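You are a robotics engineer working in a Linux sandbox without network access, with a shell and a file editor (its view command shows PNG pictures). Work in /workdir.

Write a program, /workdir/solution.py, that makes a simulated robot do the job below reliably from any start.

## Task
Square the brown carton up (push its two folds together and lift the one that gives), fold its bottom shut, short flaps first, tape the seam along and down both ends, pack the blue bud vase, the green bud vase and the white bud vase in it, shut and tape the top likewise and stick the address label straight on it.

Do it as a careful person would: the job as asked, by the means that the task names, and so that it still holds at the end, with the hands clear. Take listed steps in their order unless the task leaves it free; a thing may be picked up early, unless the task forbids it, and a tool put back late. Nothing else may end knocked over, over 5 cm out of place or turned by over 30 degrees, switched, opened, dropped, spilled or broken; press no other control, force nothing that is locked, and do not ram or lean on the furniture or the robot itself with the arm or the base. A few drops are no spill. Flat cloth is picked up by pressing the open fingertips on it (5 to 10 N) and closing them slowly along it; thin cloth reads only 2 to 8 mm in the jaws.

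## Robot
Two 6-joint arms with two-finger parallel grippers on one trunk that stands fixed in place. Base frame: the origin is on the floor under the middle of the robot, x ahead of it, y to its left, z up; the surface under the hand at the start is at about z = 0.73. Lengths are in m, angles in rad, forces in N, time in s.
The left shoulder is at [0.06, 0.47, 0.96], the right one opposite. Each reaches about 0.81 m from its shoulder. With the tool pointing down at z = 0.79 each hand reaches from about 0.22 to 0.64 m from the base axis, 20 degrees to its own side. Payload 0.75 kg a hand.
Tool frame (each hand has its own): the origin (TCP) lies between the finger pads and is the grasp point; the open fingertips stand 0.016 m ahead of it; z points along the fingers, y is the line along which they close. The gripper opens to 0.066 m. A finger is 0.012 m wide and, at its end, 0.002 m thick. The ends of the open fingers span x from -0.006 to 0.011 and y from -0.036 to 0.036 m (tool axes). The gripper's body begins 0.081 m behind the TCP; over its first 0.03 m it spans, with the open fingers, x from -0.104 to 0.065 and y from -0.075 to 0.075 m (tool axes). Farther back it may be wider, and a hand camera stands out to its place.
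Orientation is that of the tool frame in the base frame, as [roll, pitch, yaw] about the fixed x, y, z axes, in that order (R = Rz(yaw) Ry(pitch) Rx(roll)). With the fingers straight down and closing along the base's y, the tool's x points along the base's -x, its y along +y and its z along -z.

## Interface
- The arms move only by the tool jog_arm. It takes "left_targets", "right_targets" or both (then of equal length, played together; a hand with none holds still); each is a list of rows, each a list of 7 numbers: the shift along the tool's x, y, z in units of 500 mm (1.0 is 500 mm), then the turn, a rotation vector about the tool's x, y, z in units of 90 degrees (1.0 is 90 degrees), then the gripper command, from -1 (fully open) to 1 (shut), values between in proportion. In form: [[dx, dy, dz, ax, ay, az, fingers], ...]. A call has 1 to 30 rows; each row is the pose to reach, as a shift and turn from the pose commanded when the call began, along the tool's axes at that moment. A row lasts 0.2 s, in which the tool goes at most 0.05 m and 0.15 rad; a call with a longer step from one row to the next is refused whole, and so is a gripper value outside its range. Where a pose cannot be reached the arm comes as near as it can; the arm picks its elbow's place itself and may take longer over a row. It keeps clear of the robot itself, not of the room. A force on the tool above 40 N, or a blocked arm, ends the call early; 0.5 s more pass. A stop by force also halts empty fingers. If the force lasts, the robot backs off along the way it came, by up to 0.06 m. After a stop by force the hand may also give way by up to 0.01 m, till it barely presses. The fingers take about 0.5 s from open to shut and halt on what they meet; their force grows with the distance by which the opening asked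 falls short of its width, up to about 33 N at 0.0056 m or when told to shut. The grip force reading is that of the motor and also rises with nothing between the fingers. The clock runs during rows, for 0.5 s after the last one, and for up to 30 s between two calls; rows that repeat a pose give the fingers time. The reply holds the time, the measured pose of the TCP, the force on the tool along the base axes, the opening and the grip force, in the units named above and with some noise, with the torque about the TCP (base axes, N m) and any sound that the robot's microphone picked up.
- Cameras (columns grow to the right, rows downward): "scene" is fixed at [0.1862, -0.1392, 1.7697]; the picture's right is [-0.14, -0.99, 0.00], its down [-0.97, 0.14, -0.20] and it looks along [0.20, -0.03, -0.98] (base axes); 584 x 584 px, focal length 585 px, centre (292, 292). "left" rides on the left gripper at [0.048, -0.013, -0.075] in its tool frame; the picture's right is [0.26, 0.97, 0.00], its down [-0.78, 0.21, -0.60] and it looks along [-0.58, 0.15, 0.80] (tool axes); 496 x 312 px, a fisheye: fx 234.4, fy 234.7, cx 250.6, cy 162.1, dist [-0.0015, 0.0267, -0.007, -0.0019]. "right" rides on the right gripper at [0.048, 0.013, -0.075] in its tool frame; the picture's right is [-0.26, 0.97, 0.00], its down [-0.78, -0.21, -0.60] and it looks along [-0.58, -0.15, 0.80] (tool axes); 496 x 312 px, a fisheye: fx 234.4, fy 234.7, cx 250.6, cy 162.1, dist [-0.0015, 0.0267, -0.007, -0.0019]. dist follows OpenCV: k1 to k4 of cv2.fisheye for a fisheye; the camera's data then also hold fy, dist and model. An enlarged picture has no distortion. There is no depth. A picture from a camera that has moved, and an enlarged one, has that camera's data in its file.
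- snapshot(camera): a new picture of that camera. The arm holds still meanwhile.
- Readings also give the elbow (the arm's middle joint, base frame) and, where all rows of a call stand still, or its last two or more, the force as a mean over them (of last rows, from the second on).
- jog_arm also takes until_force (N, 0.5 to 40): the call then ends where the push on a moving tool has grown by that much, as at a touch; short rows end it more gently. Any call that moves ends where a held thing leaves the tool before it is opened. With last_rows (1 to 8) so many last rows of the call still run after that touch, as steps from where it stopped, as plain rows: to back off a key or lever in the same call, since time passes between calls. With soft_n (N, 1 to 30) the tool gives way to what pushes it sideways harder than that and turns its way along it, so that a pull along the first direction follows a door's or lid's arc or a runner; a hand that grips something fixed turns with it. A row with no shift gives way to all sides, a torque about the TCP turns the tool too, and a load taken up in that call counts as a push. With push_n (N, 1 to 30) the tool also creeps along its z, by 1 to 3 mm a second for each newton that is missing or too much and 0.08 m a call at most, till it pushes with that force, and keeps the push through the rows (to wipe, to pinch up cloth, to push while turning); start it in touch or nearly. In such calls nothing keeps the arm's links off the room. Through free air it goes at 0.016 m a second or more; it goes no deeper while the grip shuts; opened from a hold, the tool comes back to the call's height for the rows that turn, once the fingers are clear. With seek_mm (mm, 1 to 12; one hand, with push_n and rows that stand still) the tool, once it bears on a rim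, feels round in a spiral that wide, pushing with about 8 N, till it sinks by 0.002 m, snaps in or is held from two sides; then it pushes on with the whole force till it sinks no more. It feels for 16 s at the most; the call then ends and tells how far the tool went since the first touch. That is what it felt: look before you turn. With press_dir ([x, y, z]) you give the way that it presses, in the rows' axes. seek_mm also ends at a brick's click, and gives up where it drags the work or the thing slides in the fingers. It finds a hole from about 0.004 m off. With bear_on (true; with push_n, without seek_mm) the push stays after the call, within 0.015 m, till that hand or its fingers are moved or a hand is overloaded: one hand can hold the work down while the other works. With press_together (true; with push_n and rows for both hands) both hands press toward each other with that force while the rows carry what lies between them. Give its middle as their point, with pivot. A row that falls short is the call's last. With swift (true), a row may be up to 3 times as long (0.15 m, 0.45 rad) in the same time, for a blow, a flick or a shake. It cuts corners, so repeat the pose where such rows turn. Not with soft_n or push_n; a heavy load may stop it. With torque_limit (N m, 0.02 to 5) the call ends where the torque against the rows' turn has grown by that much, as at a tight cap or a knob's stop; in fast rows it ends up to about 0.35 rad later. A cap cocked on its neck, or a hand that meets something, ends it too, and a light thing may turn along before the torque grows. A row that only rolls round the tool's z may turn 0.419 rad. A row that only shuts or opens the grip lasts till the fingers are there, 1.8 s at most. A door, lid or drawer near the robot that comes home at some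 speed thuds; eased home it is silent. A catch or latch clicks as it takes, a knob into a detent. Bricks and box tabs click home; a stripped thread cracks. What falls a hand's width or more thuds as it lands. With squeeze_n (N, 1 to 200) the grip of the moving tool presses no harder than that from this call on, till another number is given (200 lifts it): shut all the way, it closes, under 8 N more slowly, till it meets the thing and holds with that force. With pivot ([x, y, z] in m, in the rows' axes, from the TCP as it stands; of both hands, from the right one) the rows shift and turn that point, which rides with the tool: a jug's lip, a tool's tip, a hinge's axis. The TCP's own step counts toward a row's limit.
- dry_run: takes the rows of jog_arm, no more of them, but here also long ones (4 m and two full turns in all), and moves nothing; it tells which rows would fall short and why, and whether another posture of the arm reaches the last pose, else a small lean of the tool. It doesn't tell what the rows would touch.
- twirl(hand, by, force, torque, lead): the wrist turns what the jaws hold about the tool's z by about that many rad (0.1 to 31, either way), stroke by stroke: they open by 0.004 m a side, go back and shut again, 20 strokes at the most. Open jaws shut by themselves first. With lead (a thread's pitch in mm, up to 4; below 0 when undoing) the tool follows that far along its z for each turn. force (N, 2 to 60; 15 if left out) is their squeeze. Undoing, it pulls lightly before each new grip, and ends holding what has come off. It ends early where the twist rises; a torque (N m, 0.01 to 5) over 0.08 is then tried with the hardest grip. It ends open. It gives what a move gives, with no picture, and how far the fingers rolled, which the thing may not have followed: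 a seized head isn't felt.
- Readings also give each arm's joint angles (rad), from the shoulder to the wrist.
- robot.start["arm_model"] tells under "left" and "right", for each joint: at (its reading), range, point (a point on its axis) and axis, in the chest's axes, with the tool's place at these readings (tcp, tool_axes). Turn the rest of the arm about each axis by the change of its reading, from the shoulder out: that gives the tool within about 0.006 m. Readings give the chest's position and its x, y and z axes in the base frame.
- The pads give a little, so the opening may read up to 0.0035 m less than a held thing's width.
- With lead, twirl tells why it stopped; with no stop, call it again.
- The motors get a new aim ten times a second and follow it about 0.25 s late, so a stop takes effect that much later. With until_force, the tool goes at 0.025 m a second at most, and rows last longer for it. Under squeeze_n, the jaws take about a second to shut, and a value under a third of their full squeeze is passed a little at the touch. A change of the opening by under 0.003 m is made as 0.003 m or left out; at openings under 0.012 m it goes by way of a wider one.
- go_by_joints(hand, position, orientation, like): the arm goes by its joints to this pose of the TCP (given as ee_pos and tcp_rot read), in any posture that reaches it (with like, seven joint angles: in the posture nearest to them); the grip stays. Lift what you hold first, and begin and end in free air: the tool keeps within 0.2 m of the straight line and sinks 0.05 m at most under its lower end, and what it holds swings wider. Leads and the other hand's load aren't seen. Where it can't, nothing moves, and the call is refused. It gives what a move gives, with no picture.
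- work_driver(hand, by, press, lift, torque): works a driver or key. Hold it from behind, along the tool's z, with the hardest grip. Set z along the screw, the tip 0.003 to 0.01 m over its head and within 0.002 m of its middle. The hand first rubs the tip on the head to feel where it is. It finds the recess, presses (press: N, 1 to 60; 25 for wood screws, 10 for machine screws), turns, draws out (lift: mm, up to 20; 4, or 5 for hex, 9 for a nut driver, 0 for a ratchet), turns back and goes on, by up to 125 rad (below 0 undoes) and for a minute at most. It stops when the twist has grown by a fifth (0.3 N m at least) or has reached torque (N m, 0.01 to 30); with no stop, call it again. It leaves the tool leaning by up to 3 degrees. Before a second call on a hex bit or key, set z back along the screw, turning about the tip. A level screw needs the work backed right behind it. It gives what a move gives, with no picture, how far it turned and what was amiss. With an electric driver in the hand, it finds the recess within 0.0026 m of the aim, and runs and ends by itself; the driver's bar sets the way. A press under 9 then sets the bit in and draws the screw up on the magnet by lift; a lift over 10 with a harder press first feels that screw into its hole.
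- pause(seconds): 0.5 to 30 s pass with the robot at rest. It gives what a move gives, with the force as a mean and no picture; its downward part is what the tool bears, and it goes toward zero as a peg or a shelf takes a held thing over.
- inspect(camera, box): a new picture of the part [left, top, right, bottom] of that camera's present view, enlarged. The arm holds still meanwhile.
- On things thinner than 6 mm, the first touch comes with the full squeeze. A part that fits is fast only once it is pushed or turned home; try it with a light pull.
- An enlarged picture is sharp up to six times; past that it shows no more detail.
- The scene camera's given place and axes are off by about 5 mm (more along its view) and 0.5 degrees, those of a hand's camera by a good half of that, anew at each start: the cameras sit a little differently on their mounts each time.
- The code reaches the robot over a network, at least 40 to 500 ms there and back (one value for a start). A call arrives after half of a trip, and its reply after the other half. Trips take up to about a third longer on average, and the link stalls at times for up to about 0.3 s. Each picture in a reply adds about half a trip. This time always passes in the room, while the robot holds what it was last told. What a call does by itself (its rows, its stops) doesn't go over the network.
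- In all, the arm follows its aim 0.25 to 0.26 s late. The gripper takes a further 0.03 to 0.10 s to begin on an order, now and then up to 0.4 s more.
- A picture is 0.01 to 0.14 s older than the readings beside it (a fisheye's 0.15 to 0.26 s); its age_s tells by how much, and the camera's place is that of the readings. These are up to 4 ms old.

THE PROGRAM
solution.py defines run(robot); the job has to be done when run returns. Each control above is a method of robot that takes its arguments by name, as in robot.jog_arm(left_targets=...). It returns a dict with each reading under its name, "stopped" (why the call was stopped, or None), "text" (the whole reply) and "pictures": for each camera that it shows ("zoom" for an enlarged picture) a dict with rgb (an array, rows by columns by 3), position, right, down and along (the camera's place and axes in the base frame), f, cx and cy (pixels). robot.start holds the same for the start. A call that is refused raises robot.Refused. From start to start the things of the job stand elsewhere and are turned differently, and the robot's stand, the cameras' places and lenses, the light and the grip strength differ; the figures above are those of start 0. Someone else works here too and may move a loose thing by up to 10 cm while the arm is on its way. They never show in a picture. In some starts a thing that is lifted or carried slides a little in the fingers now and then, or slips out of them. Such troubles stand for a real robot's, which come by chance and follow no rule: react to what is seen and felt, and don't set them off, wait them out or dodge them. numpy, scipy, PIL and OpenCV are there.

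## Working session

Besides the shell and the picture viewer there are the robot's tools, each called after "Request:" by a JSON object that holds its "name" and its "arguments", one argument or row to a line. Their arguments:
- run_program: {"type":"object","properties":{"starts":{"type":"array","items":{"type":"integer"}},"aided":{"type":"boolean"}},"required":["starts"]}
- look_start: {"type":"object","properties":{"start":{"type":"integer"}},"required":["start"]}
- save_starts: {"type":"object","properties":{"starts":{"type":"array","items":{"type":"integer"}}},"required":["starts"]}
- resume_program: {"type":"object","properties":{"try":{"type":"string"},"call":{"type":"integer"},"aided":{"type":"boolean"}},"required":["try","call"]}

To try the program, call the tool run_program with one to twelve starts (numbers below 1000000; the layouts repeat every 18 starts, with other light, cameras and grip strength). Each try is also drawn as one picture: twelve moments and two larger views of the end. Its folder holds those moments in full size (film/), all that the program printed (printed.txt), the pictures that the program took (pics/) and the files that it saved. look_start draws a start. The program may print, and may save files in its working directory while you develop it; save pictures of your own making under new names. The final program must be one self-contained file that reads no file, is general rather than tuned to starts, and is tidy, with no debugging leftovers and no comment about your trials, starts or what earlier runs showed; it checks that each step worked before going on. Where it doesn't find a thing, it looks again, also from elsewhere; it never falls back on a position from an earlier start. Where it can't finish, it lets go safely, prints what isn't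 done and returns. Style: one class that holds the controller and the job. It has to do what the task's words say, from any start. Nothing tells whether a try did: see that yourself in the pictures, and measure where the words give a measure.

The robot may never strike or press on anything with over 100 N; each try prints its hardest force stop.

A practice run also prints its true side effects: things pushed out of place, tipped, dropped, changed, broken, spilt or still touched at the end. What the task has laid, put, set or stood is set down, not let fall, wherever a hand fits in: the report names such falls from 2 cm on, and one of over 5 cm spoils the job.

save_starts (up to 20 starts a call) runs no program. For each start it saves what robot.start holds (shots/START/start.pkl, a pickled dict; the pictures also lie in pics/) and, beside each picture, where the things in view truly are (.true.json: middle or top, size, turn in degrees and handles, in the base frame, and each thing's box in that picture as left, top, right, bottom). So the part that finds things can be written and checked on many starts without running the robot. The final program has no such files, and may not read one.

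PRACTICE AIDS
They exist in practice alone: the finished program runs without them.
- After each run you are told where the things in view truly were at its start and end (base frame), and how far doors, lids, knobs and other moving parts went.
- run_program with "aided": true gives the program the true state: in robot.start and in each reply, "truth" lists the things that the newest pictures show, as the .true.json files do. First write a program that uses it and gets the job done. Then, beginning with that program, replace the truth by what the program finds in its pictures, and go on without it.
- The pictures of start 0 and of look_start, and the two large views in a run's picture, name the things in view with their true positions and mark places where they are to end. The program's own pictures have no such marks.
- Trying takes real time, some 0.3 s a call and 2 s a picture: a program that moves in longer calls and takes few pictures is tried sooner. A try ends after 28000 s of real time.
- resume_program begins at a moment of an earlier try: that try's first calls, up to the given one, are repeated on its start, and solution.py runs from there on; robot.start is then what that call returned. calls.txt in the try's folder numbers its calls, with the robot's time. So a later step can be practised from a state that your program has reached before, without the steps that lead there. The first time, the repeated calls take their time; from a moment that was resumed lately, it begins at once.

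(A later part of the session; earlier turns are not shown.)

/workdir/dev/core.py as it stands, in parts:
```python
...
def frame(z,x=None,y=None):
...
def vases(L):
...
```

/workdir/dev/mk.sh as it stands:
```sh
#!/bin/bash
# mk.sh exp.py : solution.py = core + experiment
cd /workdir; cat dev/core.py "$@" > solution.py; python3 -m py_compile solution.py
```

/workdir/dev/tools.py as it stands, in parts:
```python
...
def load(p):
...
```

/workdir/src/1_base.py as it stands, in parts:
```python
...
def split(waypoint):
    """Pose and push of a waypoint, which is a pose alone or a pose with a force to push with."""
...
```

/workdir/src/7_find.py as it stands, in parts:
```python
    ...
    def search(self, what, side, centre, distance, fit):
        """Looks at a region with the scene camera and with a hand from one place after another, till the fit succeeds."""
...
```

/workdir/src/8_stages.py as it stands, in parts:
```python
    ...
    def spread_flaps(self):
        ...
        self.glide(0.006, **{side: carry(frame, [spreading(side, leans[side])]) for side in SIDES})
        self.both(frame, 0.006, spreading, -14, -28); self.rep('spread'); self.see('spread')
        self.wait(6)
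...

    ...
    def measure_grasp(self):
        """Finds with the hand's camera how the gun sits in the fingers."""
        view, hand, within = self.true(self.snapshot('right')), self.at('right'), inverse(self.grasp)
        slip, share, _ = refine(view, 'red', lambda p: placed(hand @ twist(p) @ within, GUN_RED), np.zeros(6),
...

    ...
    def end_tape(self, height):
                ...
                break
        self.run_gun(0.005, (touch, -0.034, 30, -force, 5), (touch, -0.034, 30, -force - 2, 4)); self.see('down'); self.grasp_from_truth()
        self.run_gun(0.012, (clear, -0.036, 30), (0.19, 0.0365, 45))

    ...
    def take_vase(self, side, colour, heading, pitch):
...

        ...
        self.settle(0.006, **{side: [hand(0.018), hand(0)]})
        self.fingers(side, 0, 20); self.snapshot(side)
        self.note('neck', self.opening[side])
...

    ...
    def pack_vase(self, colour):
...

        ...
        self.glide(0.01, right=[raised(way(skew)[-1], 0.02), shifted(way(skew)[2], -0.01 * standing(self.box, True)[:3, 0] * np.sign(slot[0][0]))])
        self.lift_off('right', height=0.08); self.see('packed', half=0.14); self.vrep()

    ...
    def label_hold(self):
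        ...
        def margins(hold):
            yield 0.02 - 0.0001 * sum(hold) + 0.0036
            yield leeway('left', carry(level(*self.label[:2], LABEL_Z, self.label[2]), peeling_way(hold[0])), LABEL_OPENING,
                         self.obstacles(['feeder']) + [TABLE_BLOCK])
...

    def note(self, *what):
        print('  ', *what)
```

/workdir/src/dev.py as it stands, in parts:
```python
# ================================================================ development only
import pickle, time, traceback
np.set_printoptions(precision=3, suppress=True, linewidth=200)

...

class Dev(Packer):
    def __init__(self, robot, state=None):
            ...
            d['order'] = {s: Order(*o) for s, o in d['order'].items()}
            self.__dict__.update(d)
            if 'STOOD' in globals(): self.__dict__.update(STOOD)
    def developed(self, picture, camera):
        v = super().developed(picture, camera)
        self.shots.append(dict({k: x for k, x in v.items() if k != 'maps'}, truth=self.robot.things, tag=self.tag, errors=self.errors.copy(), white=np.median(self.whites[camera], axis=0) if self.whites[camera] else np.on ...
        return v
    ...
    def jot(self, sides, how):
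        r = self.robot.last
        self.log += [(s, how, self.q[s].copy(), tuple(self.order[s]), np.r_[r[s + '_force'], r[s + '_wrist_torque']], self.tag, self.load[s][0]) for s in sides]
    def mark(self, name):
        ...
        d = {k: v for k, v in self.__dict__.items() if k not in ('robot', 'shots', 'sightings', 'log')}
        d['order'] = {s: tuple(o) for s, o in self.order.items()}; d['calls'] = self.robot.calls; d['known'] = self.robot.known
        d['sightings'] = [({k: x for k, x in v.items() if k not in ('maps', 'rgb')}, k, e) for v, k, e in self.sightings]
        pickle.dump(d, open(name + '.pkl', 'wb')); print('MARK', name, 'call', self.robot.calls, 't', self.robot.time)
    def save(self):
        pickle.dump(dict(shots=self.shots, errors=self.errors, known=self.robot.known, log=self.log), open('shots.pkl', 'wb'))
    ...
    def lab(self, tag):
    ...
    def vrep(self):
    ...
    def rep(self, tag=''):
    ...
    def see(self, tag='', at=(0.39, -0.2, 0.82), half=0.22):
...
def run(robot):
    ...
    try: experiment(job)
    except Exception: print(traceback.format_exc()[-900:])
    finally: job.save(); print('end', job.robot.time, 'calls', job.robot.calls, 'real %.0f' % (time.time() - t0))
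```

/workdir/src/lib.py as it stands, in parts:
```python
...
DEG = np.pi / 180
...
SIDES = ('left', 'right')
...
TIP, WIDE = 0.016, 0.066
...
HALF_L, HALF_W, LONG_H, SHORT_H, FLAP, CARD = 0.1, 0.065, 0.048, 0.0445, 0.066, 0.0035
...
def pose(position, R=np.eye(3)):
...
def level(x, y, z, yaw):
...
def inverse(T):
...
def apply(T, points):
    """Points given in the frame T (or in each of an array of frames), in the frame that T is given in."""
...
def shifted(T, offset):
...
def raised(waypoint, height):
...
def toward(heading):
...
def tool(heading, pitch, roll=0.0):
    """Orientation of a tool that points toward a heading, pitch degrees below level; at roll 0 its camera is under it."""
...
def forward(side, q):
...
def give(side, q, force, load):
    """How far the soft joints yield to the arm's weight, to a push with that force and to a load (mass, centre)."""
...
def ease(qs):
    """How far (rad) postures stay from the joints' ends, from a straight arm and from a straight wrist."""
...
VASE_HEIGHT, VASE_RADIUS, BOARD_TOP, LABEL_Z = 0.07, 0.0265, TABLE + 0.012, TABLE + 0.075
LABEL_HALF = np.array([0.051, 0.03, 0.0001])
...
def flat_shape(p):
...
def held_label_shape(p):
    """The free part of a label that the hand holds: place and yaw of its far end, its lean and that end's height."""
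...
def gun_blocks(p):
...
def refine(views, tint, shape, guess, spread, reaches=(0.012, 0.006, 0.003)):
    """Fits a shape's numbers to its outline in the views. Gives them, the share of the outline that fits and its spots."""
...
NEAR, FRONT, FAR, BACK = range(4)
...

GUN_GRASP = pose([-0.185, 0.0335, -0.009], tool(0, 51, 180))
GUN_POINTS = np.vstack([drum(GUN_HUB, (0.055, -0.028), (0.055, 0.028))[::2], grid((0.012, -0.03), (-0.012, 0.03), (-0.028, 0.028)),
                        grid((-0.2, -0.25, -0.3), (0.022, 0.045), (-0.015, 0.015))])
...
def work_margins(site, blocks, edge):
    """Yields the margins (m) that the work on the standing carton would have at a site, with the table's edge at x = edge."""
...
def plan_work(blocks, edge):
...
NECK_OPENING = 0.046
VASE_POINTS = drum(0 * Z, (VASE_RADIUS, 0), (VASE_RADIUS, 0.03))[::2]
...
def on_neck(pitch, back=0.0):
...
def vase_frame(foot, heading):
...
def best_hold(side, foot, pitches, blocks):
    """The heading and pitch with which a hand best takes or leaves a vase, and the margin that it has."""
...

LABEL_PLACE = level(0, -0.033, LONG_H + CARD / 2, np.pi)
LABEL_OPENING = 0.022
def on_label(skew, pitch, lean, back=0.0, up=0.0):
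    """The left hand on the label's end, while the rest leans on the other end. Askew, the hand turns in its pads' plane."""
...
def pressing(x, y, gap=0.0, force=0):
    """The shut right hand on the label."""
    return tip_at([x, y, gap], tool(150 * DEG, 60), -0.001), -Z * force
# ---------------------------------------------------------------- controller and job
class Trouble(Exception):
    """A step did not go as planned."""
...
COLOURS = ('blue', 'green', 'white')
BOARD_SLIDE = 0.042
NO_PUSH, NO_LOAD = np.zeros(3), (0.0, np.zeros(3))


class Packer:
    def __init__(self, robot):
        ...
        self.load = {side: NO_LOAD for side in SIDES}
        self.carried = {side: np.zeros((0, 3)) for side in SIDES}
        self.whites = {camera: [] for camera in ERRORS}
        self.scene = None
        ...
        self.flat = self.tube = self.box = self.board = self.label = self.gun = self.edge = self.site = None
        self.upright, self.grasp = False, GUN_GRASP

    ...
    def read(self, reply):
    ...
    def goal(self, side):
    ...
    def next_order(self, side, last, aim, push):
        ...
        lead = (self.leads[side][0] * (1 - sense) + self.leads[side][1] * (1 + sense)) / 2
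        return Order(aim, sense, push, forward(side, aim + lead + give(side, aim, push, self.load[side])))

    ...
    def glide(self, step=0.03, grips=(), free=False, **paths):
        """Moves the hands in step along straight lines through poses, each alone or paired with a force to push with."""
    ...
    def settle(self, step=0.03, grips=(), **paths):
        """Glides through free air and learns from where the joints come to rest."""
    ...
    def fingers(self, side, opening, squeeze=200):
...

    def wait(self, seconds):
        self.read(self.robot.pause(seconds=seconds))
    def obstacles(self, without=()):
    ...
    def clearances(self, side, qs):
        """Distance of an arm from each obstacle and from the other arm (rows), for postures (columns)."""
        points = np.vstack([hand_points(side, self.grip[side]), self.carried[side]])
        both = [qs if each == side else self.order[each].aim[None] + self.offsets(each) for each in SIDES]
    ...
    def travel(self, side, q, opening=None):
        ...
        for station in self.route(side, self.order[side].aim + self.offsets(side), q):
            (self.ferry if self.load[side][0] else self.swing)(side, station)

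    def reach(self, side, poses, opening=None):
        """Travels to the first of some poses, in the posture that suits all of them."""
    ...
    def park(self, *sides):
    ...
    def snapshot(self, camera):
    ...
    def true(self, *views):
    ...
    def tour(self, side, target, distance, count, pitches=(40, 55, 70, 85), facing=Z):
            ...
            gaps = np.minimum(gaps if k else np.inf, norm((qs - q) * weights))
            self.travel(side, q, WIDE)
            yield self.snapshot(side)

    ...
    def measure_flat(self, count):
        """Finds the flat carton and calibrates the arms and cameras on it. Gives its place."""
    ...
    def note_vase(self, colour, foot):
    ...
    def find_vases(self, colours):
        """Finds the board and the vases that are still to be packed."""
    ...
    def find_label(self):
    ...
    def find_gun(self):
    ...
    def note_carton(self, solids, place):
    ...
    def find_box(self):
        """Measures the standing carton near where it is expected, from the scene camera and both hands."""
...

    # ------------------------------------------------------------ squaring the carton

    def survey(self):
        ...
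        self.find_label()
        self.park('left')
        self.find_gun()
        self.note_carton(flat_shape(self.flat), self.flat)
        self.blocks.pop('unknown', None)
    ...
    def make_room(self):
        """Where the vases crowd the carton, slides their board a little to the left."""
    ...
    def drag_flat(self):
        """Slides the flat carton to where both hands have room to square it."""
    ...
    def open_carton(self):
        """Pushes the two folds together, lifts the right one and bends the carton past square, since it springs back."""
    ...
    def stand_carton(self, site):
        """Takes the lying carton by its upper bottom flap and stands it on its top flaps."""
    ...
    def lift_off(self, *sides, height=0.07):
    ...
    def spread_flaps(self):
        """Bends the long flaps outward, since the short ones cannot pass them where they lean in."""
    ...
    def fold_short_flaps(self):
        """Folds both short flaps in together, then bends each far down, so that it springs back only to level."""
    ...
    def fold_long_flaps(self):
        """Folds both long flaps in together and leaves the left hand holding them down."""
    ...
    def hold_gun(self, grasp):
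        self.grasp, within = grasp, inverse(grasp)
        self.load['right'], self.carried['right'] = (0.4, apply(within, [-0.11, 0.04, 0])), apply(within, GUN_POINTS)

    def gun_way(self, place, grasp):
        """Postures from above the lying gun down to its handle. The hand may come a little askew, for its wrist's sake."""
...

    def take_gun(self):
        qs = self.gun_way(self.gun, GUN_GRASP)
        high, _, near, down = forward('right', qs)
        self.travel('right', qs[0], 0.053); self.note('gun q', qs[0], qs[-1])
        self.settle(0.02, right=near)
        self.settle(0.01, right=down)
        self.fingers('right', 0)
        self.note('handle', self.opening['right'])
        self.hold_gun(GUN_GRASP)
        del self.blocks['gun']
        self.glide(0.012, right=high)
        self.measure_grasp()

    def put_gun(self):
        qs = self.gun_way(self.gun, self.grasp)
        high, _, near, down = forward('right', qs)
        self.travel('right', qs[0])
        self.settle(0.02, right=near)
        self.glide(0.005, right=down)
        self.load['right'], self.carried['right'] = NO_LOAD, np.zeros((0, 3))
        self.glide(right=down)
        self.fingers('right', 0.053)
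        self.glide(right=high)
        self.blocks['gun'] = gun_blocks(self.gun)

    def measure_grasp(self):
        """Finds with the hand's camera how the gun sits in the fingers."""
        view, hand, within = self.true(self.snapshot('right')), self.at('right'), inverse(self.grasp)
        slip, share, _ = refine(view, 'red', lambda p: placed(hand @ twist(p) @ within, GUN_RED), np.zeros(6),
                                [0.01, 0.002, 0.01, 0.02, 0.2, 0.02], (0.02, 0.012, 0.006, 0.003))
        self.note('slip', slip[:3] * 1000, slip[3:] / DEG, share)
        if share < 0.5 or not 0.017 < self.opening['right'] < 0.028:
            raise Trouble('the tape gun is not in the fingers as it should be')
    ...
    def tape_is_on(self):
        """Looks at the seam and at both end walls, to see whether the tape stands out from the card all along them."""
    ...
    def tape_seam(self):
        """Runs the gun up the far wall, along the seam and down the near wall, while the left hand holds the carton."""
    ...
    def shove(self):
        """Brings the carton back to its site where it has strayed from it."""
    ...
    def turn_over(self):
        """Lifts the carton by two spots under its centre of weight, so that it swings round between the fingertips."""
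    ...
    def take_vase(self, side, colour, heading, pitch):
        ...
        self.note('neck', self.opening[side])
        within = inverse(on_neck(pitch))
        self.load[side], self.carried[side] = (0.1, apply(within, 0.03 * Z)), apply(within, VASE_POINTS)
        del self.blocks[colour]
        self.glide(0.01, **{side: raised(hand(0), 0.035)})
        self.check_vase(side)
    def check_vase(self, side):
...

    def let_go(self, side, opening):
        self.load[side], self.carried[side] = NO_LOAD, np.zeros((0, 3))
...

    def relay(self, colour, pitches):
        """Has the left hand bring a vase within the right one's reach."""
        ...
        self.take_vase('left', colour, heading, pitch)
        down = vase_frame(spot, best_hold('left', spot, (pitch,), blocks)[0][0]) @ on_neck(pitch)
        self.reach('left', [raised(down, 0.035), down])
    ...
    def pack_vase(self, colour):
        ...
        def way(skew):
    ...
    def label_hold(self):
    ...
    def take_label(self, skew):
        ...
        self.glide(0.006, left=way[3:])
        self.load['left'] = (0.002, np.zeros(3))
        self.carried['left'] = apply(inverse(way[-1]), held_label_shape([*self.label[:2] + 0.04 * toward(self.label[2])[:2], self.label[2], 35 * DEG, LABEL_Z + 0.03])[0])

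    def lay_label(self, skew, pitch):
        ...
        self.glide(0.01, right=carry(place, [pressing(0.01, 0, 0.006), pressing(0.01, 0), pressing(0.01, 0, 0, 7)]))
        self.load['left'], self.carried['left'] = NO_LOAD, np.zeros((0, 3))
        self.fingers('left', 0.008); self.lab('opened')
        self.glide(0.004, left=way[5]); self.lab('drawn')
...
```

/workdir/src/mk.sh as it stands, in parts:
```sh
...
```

View /workdir/view/a.png

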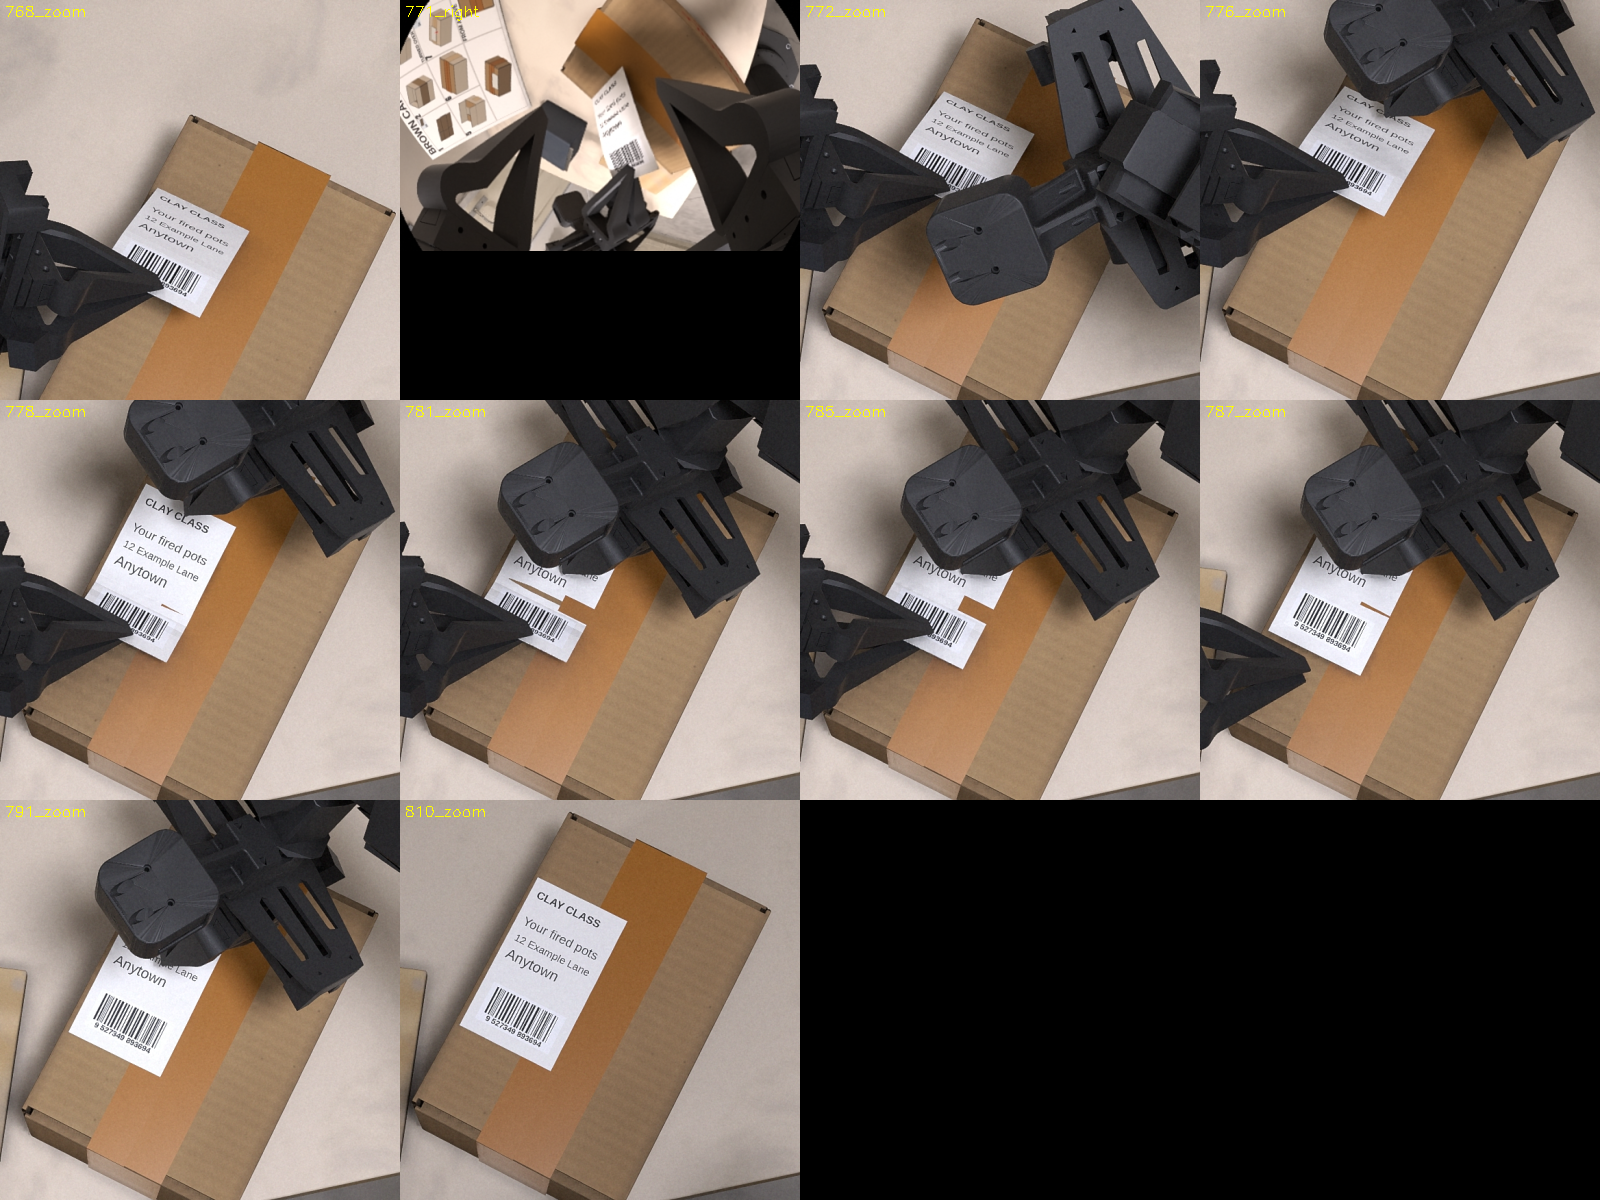

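```bash
cd /workdir; cd src; cp -r /workdir/src /workdir/src_bak1; python3 - <<'E'
import re
for f in ('7_find.py','8_stages.py'):
    out=[]
    for l in open(f).read().split('\n'):
        ind=re.match(r' *',l).group()
        dev=r"self\.(note|rep|see|vrep|lab|grasp_from_truth)\("
        if re.search(dev,l) and 'def ' not in l or '; self.snapshot' in l:
            parts=l.strip().split('; ')
            keep=[p for p in parts if not re.match(dev,p) and not p.startswith('self.snapshot')]
            d=[p for p in parts if re.match(dev,p)]
            out+=[ind+p for p in keep]
            d=[p for p in d if not p.startswith(('self.see','self.lab','self.grasp_from','self.vrep'))]
            if d: out.append(ind+'; '.join(d)+'  # dev')
        else: out.append(l)
    s='\n'.join(out)
    s=s.replace("\n    def note(self, *what):\n        print('  ', *what)\n","")
    open(f,'w').write(s)
E
grep -n "# dev" 7_find.py 8_stages.py | cut -c1-150; tail -5 8_stages.py; sed -n 1,30p 1_base.py
```

```text
7_find.py:123:        self.note('box', box[:2], box[2:] / DEG, share)  # dev
7_find.py:134:        self.note('still', (now - self.box)[:2] * 1000, (now - self.box)[2:] / DEG, share)  # dev
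8_stages.py:89:        self.note('touch', apply(inverse(left), tips()[0]), apply(inverse(right), tips()[1]))  # dev
8_stages.py:92:        self.note('36', apply(inverse(left), tips()[0]), apply(inverse(right), tips()[1]), norm(np.subtract(*tips())))  # dev
8_stages.py:119:        self.note('pinch', self.opening['right'])  # dev
8_stages.py:150:        self.rep('spread')  # dev
8_stages.py:162:        self.rep('tuck')  # dev
8_stages.py:171:        self.rep('short')  # dev
8_stages.py:186:        self.rep('long')  # dev
8_stages.py:191:        self.rep('two')  # dev
8_stages.py:194:        self.rep('held')  # dev
8_stages.py:219:        self.note('gun q', qs[0], qs[-1])  # dev
8_stages.py:223:        self.note('handle', self.opening['right'])  # dev
8_stages.py:246:        self.note('slip', slip[:3] * 1000, slip[3:] / DEG, share)  # dev
8_stages.py:256:        self.note('gun', np.array(spots[-1]), (inverse(frame) @ self.at('right') @ inverse(self.grasp))[:3, 3] - LONG_H * Z, self.hear
8_stages.py:308:        self.note('tape', found)  # dev
8_stages.py:322:        self.rep('aside')  # dev
8_stages.py:366:        self.note('vase', colour, (foot - self.vases[colour]) * 1000)  # dev
8_stages.py:379:        self.note('neck', self.opening[side])  # dev
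8_stages.py:400:        self.note('relay', spot, margin)  # dev
8_stages.py:431:        self.rep('down')  # dev
8_stages.py:454:        self.rep('shut')  # dev
8_stages.py:469:        self.note('label', (found - guess) * [1000, 1000, 1 / DEG, 1 / DEG, 1000], share)  # dev
    def press(self, frame, spots):
        for x, y in spots:
            self.glide(0.012, right=carry(frame, [pressing(x, y, 0.012), pressing(x, y), pressing(x, y, 0, 7), pressing(x, y, 0, 7),
                                                  pressing(x, y), pressing(x, y, 0.012)]))

"""Squares a flat carton, shuts and tapes its bottom, packs three vases, shuts and tapes its top and labels it.

The carton's frame has its origin in the middle of the carton, x along the seam toward the near end,
y toward the front wall (the right arm's side) and z along the tube.
"""
import itertools
import re
from collections import namedtuple

import cv2
import numpy as np
from scipy.optimize import least_squares
from scipy.spatial.transform import Rotation

DEG = np.pi / 180
X, Y, Z = np.eye(3)
SIDES = ('left', 'right')
TABLE = 0.73

# Arms
SIGN = {'left': -1.0, 'right': 1.0}
SHOULDER = {'left': np.array([0.06, 0.47, 0.96]), 'right': np.array([0.06, -0.47, 0.96])}
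UPPER_ARM, ELBOW_BEND, FOREARM, HAND = 0.30594, 0.1962, 0.3, 0.1997
JOINT_LOW = np.array([-3.054, -1.815, 0.035, -3.054, -1.8326, -3.054])
JOINT_HIGH = np.array([3.054, 1.2217, 3.1067, 3.054, 2.199, 3.054])
JOINT_FRICTION = np.array([0.0025, 0.018, 0.008, 0.0035, 0.004, 0.0035])
JOINT_STIFFNESS = np.array([140.0, 265, 227, 50, 50, 15])
TIP, WIDE = 0.016, 0.066

# Carton: half of its inner length and width, half heights at the long and short hinges, flap and card
```

```bash
cd /workdir/src; python3 - <<'E'
s=open('6_control.py').read()
s=s.replace('''NO_PUSH, NO_LOAD = np.zeros(3), (0.0, np.zeros(3))
''','''NO_PUSH = np.zeros(3)
# What a hand holds: its name, mass, centre of weight and outer points, and the hand's pose in that thing's frame.
Load = namedtuple('Load', 'name mass centre points grasp')
NO_LOAD = Load(None, 0.0, np.zeros(3), np.zeros((0, 3)), np.eye(4))
''')
s=s.replace("        self.carried = {side: np.zeros((0, 3)) for side in SIDES}\n","")
s=s.replace("self.upright, self.grasp = False, GUN_GRASP","self.upright = False")
s=s.replace("give(side, aim, push, self.load[side])","give(side, aim, push, self.load[side][1:3])")
s=s.replace("self.carried[side]])","self.load[side].points])")
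s=s.replace("if self.load[side][0] else","if self.load[side].name else")
s=s.replace('''    def wait(self''','''    def hold(self, side, name, mass, centre, points, grasp):
        """Notes that a hand holds a thing, whose centre of weight and outer points are given in its own frame."""
        self.load[side] = Load(name, mass, apply(inverse(grasp), centre), apply(inverse(grasp), points), grasp)
        self.blocks.pop(name, None)

    def let_go(self, side, opening):
        self.load[side] = NO_LOAD
        self.glide(**{side: self.goal(side)})
        self.fingers(side, opening)

    def wait(self''')
s=s.replace('''            self.travel(side, q, WIDE)
            yield''','''            self.travel(side, q, None if self.load[side].name else WIDE)
            yield''')
open('6_control.py','w').write(s)

s=open('8_stages.py').read()
s=s.replace('''        self.grasp, within = grasp, inverse(grasp)
        self.load['right'], self.carried['right'] = (0.4, apply(within, [-0.11, 0.04, 0])), apply(within, GUN_POINTS)
''','''        self.hold('right', 'gun', 0.4, [-0.11, 0.04, 0], GUN_POINTS, grasp)

    @property
    def grasp(self):
        return self.load['right'].grasp
''')
a=s.index("    def take_gun"); b=s.index("    def measure_grasp")
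s=s[:a]+'''    def take_gun(self):
        for _ in range(3):
            self.find_gun()
            qs = self.gun_way(self.gun, GUN_GRASP)
            self.travel('right', qs[0], GUN_OPENING)
            self.note('gun q', qs[0], qs[-1], ease(qs))  # dev
            self.settle(0.02, right=forward('right', qs[2]))
            gun, share, hits = refine(self.true(self.snapshot('right')), 'red', gun_shape, self.gun, [0.005, 0.005, 0.03], (0.008, 0.004))
            self.note('gun near', (gun - self.gun) * [1000, 1000, 1 / DEG], share, hits)  # dev
            if share > 0.5 and hits > 8:
                break
            self.glide(right=forward('right', qs[0]))
        else:
            raise Trouble('the tape gun does not keep still')
        self.settle(0.01, right=forward('right', qs[3]))
        self.fingers('right', 0)
        self.note('handle', self.opening['right'])  # dev
        self.hold_gun(GUN_GRASP)
        self.glide(0.012, right=forward('right', qs[0]))
        self.measure_grasp()

    def put_gun(self):
        qs = self.gun_way(self.gun, self.grasp)
        high, _, near, down = forward('right', qs)
        self.travel('right', qs[0])
        self.settle(0.02, right=near)
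        self.glide(0.005, right=down)
        self.let_go('right', GUN_OPENING)
        self.glide(right=high)
        self.blocks['gun'] = gun_blocks(self.gun)

'''+s[b:]
s=s.replace('''        within = inverse(on_neck(pitch))
        self.load[side], self.carried[side] = (0.1, apply(within, 0.03 * Z)), apply(within, VASE_POINTS)
        del self.blocks[colour]
''','''        self.hold(side, colour, 0.1, 0.03 * Z, VASE_POINTS, on_neck(pitch))
''')
a=s.index("    def let_go"); b=s.index("    def relay")
s=s[:a]+'''    def set_vase_down(self, side, foot):
        colour, grasp = self.load[side].name, self.load[side].grasp
        pitch = -np.arcsin(grasp[2, 2]) / DEG
        down = vase_frame(foot, best_hold(side, foot, (pitch,), self.obstacles())[0][0]) @ grasp
        self.reach(side, [raised(down, 0.035), down])
        self.check_vase(side)
        self.settle(0.01, **{side: raised(down, 0.012)})
        self.glide(0.004, **{side: raised(down, -0.002)})
        self.let_go(side, NECK_OPENING)
        self.lift_off(side)
        self.note_vase(colour, foot)

'''+s[b:]
a=s.index("        down = vase_frame(spot"); b=s.index("        self.park('left')\n\n    def pack_vase")
s=s[:a]+"        self.set_vase_down('left', spot)\n"+s[b:]
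s=s.replace('''        self.load['left'] = (0.002, np.zeros(3))
        self.carried['left'] = apply(inverse(way[-1]), held_label_shape([*self.label[:2] + 0.04 * toward(self.label[2])[:2], self.label[2], 35 * DEG, LABEL_Z + 0.03])[0])
''','''        self.hold('left', 'label', 0, 0 * Z, held_label_shape([LABEL_HALF[0], 0, 0, 35 * DEG, 0])[0], on_label(skew, 28, 35))
''')
s=s.replace('''        self.load['left'], self.carried['left'] = NO_LOAD, np.zeros((0, 3))
        self.fingers('left', 0.008)''','''        self.let_go('left', 0.008)''')
open('8_stages.py','w').write(s)
s=open('5_moves.py').read()
s=s.replace("GUN_GRASP = pose([-0.185, 0.0335, -0.009], tool(0, 51, 180))","GUN_GRASP, GUN_OPENING = pose([-0.185, 0.0335, -0.009], tool(0, 51, 180)), 0.053")
s=s.replace("level(0, -0.033, LONG_H","level(0, -0.032, LONG_H").replace("tool(150 * DEG, 60), -0.001), -Z * force","tool(150 * DEG, 66), -0.001), -Z * force")
open('5_moves.py','w').write(s)
s=open('dev.py').read()
s=s.replace("self.load[s][0])","self.load[s].mass)")
a=s.index("class Dev(Packer)")
s=s.replace("            self.__dict__.update(d)\n","            d['load'] = {s: Load(*o) for s, o in d['load'].items()}\n            self.__dict__.update(d)\n")
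s=s.replace("d['calls'] = self.robot.calls;","d['load'] = {s: tuple(o) for s, o in self.load.items()}; d['calls'] = self.robot.calls;")
s=s.replace("import pickle, time, traceback\n","""import pickle, time, traceback, builtins
LOG = open('log.txt', 'w', buffering=1)
def print(*a, loud=False):
    builtins.print(*a, file=LOG)
    if loud or globals().get('LOUD'): builtins.print(*a)
""")
s=s.replace("    def save(self):","""    def note(self, *what): print('  ', *what)
    def attempt(self, name, step):
        self.tag = name; self.count = getattr(self, 'count', -1) + 1; self.mark('m%d' % self.count); print('STEP', self.count, name)
        try: return super().attempt(name, step)
        finally:
            self.see('after'); self.vrep()
            if self.box is not None and 'label' in name: self.lab('label')
    def recover(self):
        print('TROUBLE', self.count, 'call', self.robot.calls, traceback.format_exc().strip().split('\\n')[-1][-90:], loud=True); print(traceback.format_exc()[-900:]); self.rep(); self.see('trouble', half=0.4)
        print('  things', [(t['name'], t['centre'], t.get('tilt')) for t in self.robot.things if 'carton' not in t['name']])
        return super().recover()
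    def save(self):""")
s=s.replace("except Exception: print(traceback.format_exc()[-900:])","except Exception: print(traceback.format_exc()[-600:], loud=True)")
s=s.replace("'real %.0f' % (time.time() - t0))","'real %.0f' % (time.time() - t0), 'step', getattr(job, 'count', None), loud=True)")
s=s.replace("self.shots.append(dict({k: x for k, x in v.items() if k != 'maps'}","self.shots.append(dict({k: x for k, x in v.items() if k != 'maps'}, call=self.robot.calls")
open('dev.py','w').write(s)
E
cat > 9_job.py <<'E'
    # ------------------------------------------------------------ the job

    def square(self):
        if self.flat is None:
            self.flat = self.measure_flat(3)
            self.note_carton(flat_shape(self.flat), self.flat)
        try:
            self.make_room()
            self.drag_flat()
            self.open_carton()
        finally:
            self.flat = None
        self.note('tube', self.tube[:2], self.tube[2:] / DEG)  # dev
        if abs(self.tube[3] - np.pi / 2) > 9 * DEG:
            raise Trouble('the carton is not square')

    def stand(self):
        self.site = plan_work(self.obstacles(['carton']), self.edge)[0]
        self.note('site', self.site, np.array(list(work_margins(self.site, self.obstacles(['carton']), self.edge))))  # dev
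        self.stand_carton(self.site)
        self.find_box()

    def place_box(self):
        self.find_box()
        self.shove()

    def spread(self):
        self.place_box()
        if max(self.box[4 + FRONT], self.box[4 + BACK]) > -6 * DEG:
            self.spread_flaps()

    def shut_short(self):
        self.place_box()
        self.fold_short_flaps()
        self.find_box()
        if min(self.box[4 + NEAR], self.box[4 + FAR]) < 76 * DEG:
            raise Trouble('a short flap stands too high')

    def shut_and_tape(self):
        self.place_box()
        self.fold_long_flaps()
        self.take_gun()
        self.tape_seam()
        self.put_gun()
        if not self.tape_is_on():
            raise Trouble('the tape does not cover the seam and both ends')

    def turn(self):
        self.find_box()
        self.turn_over()
        self.find_box()

    def pack(self, colour):
        self.place_box()
        self.find_vases(COLOURS[COLOURS.index(colour):])
        self.park()
        self.pack_vase(colour)

    def stick_label(self):
        self.place_box()
        self.find_label()
        skew, pitch = self.label_hold()
        self.note('hold', skew, pitch)  # dev
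        self.take_label(skew)
        self.lay_label(skew, pitch)
        self.park()

    def recover(self):
        """Takes the hands clear of the work and puts back what they hold."""
        for side in ('right', 'left'):
            now = self.goal(side)
            back = shifted(now, -0.04 * now[:3, 2] * (now[2, 2] > -0.77 and not self.load[side].name))
            for rise in (0.09, 0.05, 0.02) if now[2, 3] < 0.97 else ():
                try:
                    self.glide(0.015, **{side: [back, raised(back, rise)]})
                    break
                except Trouble:
                    continue
        for side in SIDES:
            if self.load[side].name == 'gun':
                self.put_gun()
            elif self.load[side].name in COLOURS:
                self.set_vase_down(side, self.vases[self.load[side].name])
        self.park()

    def attempt(self, name, step):
        """Does a step, and again after trouble. Tells whether it got done."""
        for _ in range(3):
            try:
                step()
                return True
            except Trouble as trouble:
                print(f'Trouble with {name}: {trouble}.')
                self.recover()
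        return False

    def steps(self):
        def shutting(end):
            return [(f'folding the short {end} flaps', self.shut_short), (f'shutting and taping the {end}', self.shut_and_tape)]

        return [('looking round', self.survey), ('squaring the carton', self.square), ('standing the carton', self.stand),
                ('spreading the bottom flaps', self.spread), *shutting('bottom'), ('turning the carton over', self.turn),
                ('spreading the top flaps', self.spread),
                *[(f'packing the {colour} vase', partial(self.pack, colour)) for colour in COLOURS],
                *shutting('top'), ('sticking the label on', self.stick_label)]

    def work(self, first=0):
        steps = self.steps()
        for k, (name, step) in list(enumerate(steps))[first:]:
            if not self.attempt(name, step):
                print('Not done: ' + ', '.join(name for name, _ in steps[k:]) + '.')
                return
        print('The carton is packed, taped and labelled.')

E
cat > main.py <<'E'

def run(robot):
    Packer(robot).work()
E
sed -i 's/^from collections import namedtuple/from collections import namedtuple\nfrom functools import partial/' 1_base.py
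cat > mk.sh <<'E'
#!/bin/bash
# mk.sh [dev file]: builds solution.py (final when no argument)
cd /workdir/src; cat [0-9]_*.py > lib.py
if [ -n "$1" ]; then cat lib.py dev.py "$1" > ../solution.py; else cat lib.py main.py | grep -v '# dev$' > ../solution.py; fi
python3 -m py_compile ../solution.py
E
cat > x/all.py <<'E'

def experiment(J):
    J.work()
E
./mk.sh x/all.py; python3 -m pyflakes ../solution.py 2>/dev/null | head; grep -n "^def give" -A14 1_base.py
```

```text
178:def give(side, q, force, load):
179-    """How far the soft joints yield to the arm's weight, to a push with that force and to a load (mass, centre)."""
180-    T, elbow, wrist, axes = chain(side, q)
181-    pivots = np.array([SHOULDER[side], SHOULDER[side], elbow, wrist, wrist, wrist])
182-    upper, fore, hand = elbow - SHOULDER[side], wrist - elbow, T[:3, 3] - wrist
183-    arms = np.array([0 * Z, 0.068 * upper + 0.034 * fore + 0.035 * hand, 0.02 * fore + 0.008 * hand,
184-                     0.055 * hand, 0.04 * hand, 0 * Z])
185-    moments = np.cross(T[:3, 3] - pivots, force) + np.cross(apply(T, load[1]) - pivots, 9.81 * load[0] * Z)
186-    return np.sum(axes * (np.cross(arms, Z) + moments / JOINT_STIFFNESS[:, None]), axis=1)
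187-
188-
189-def grid(*ranges):
190-    return np.array(list(itertools.product(*ranges)), float)
191-
192-
```

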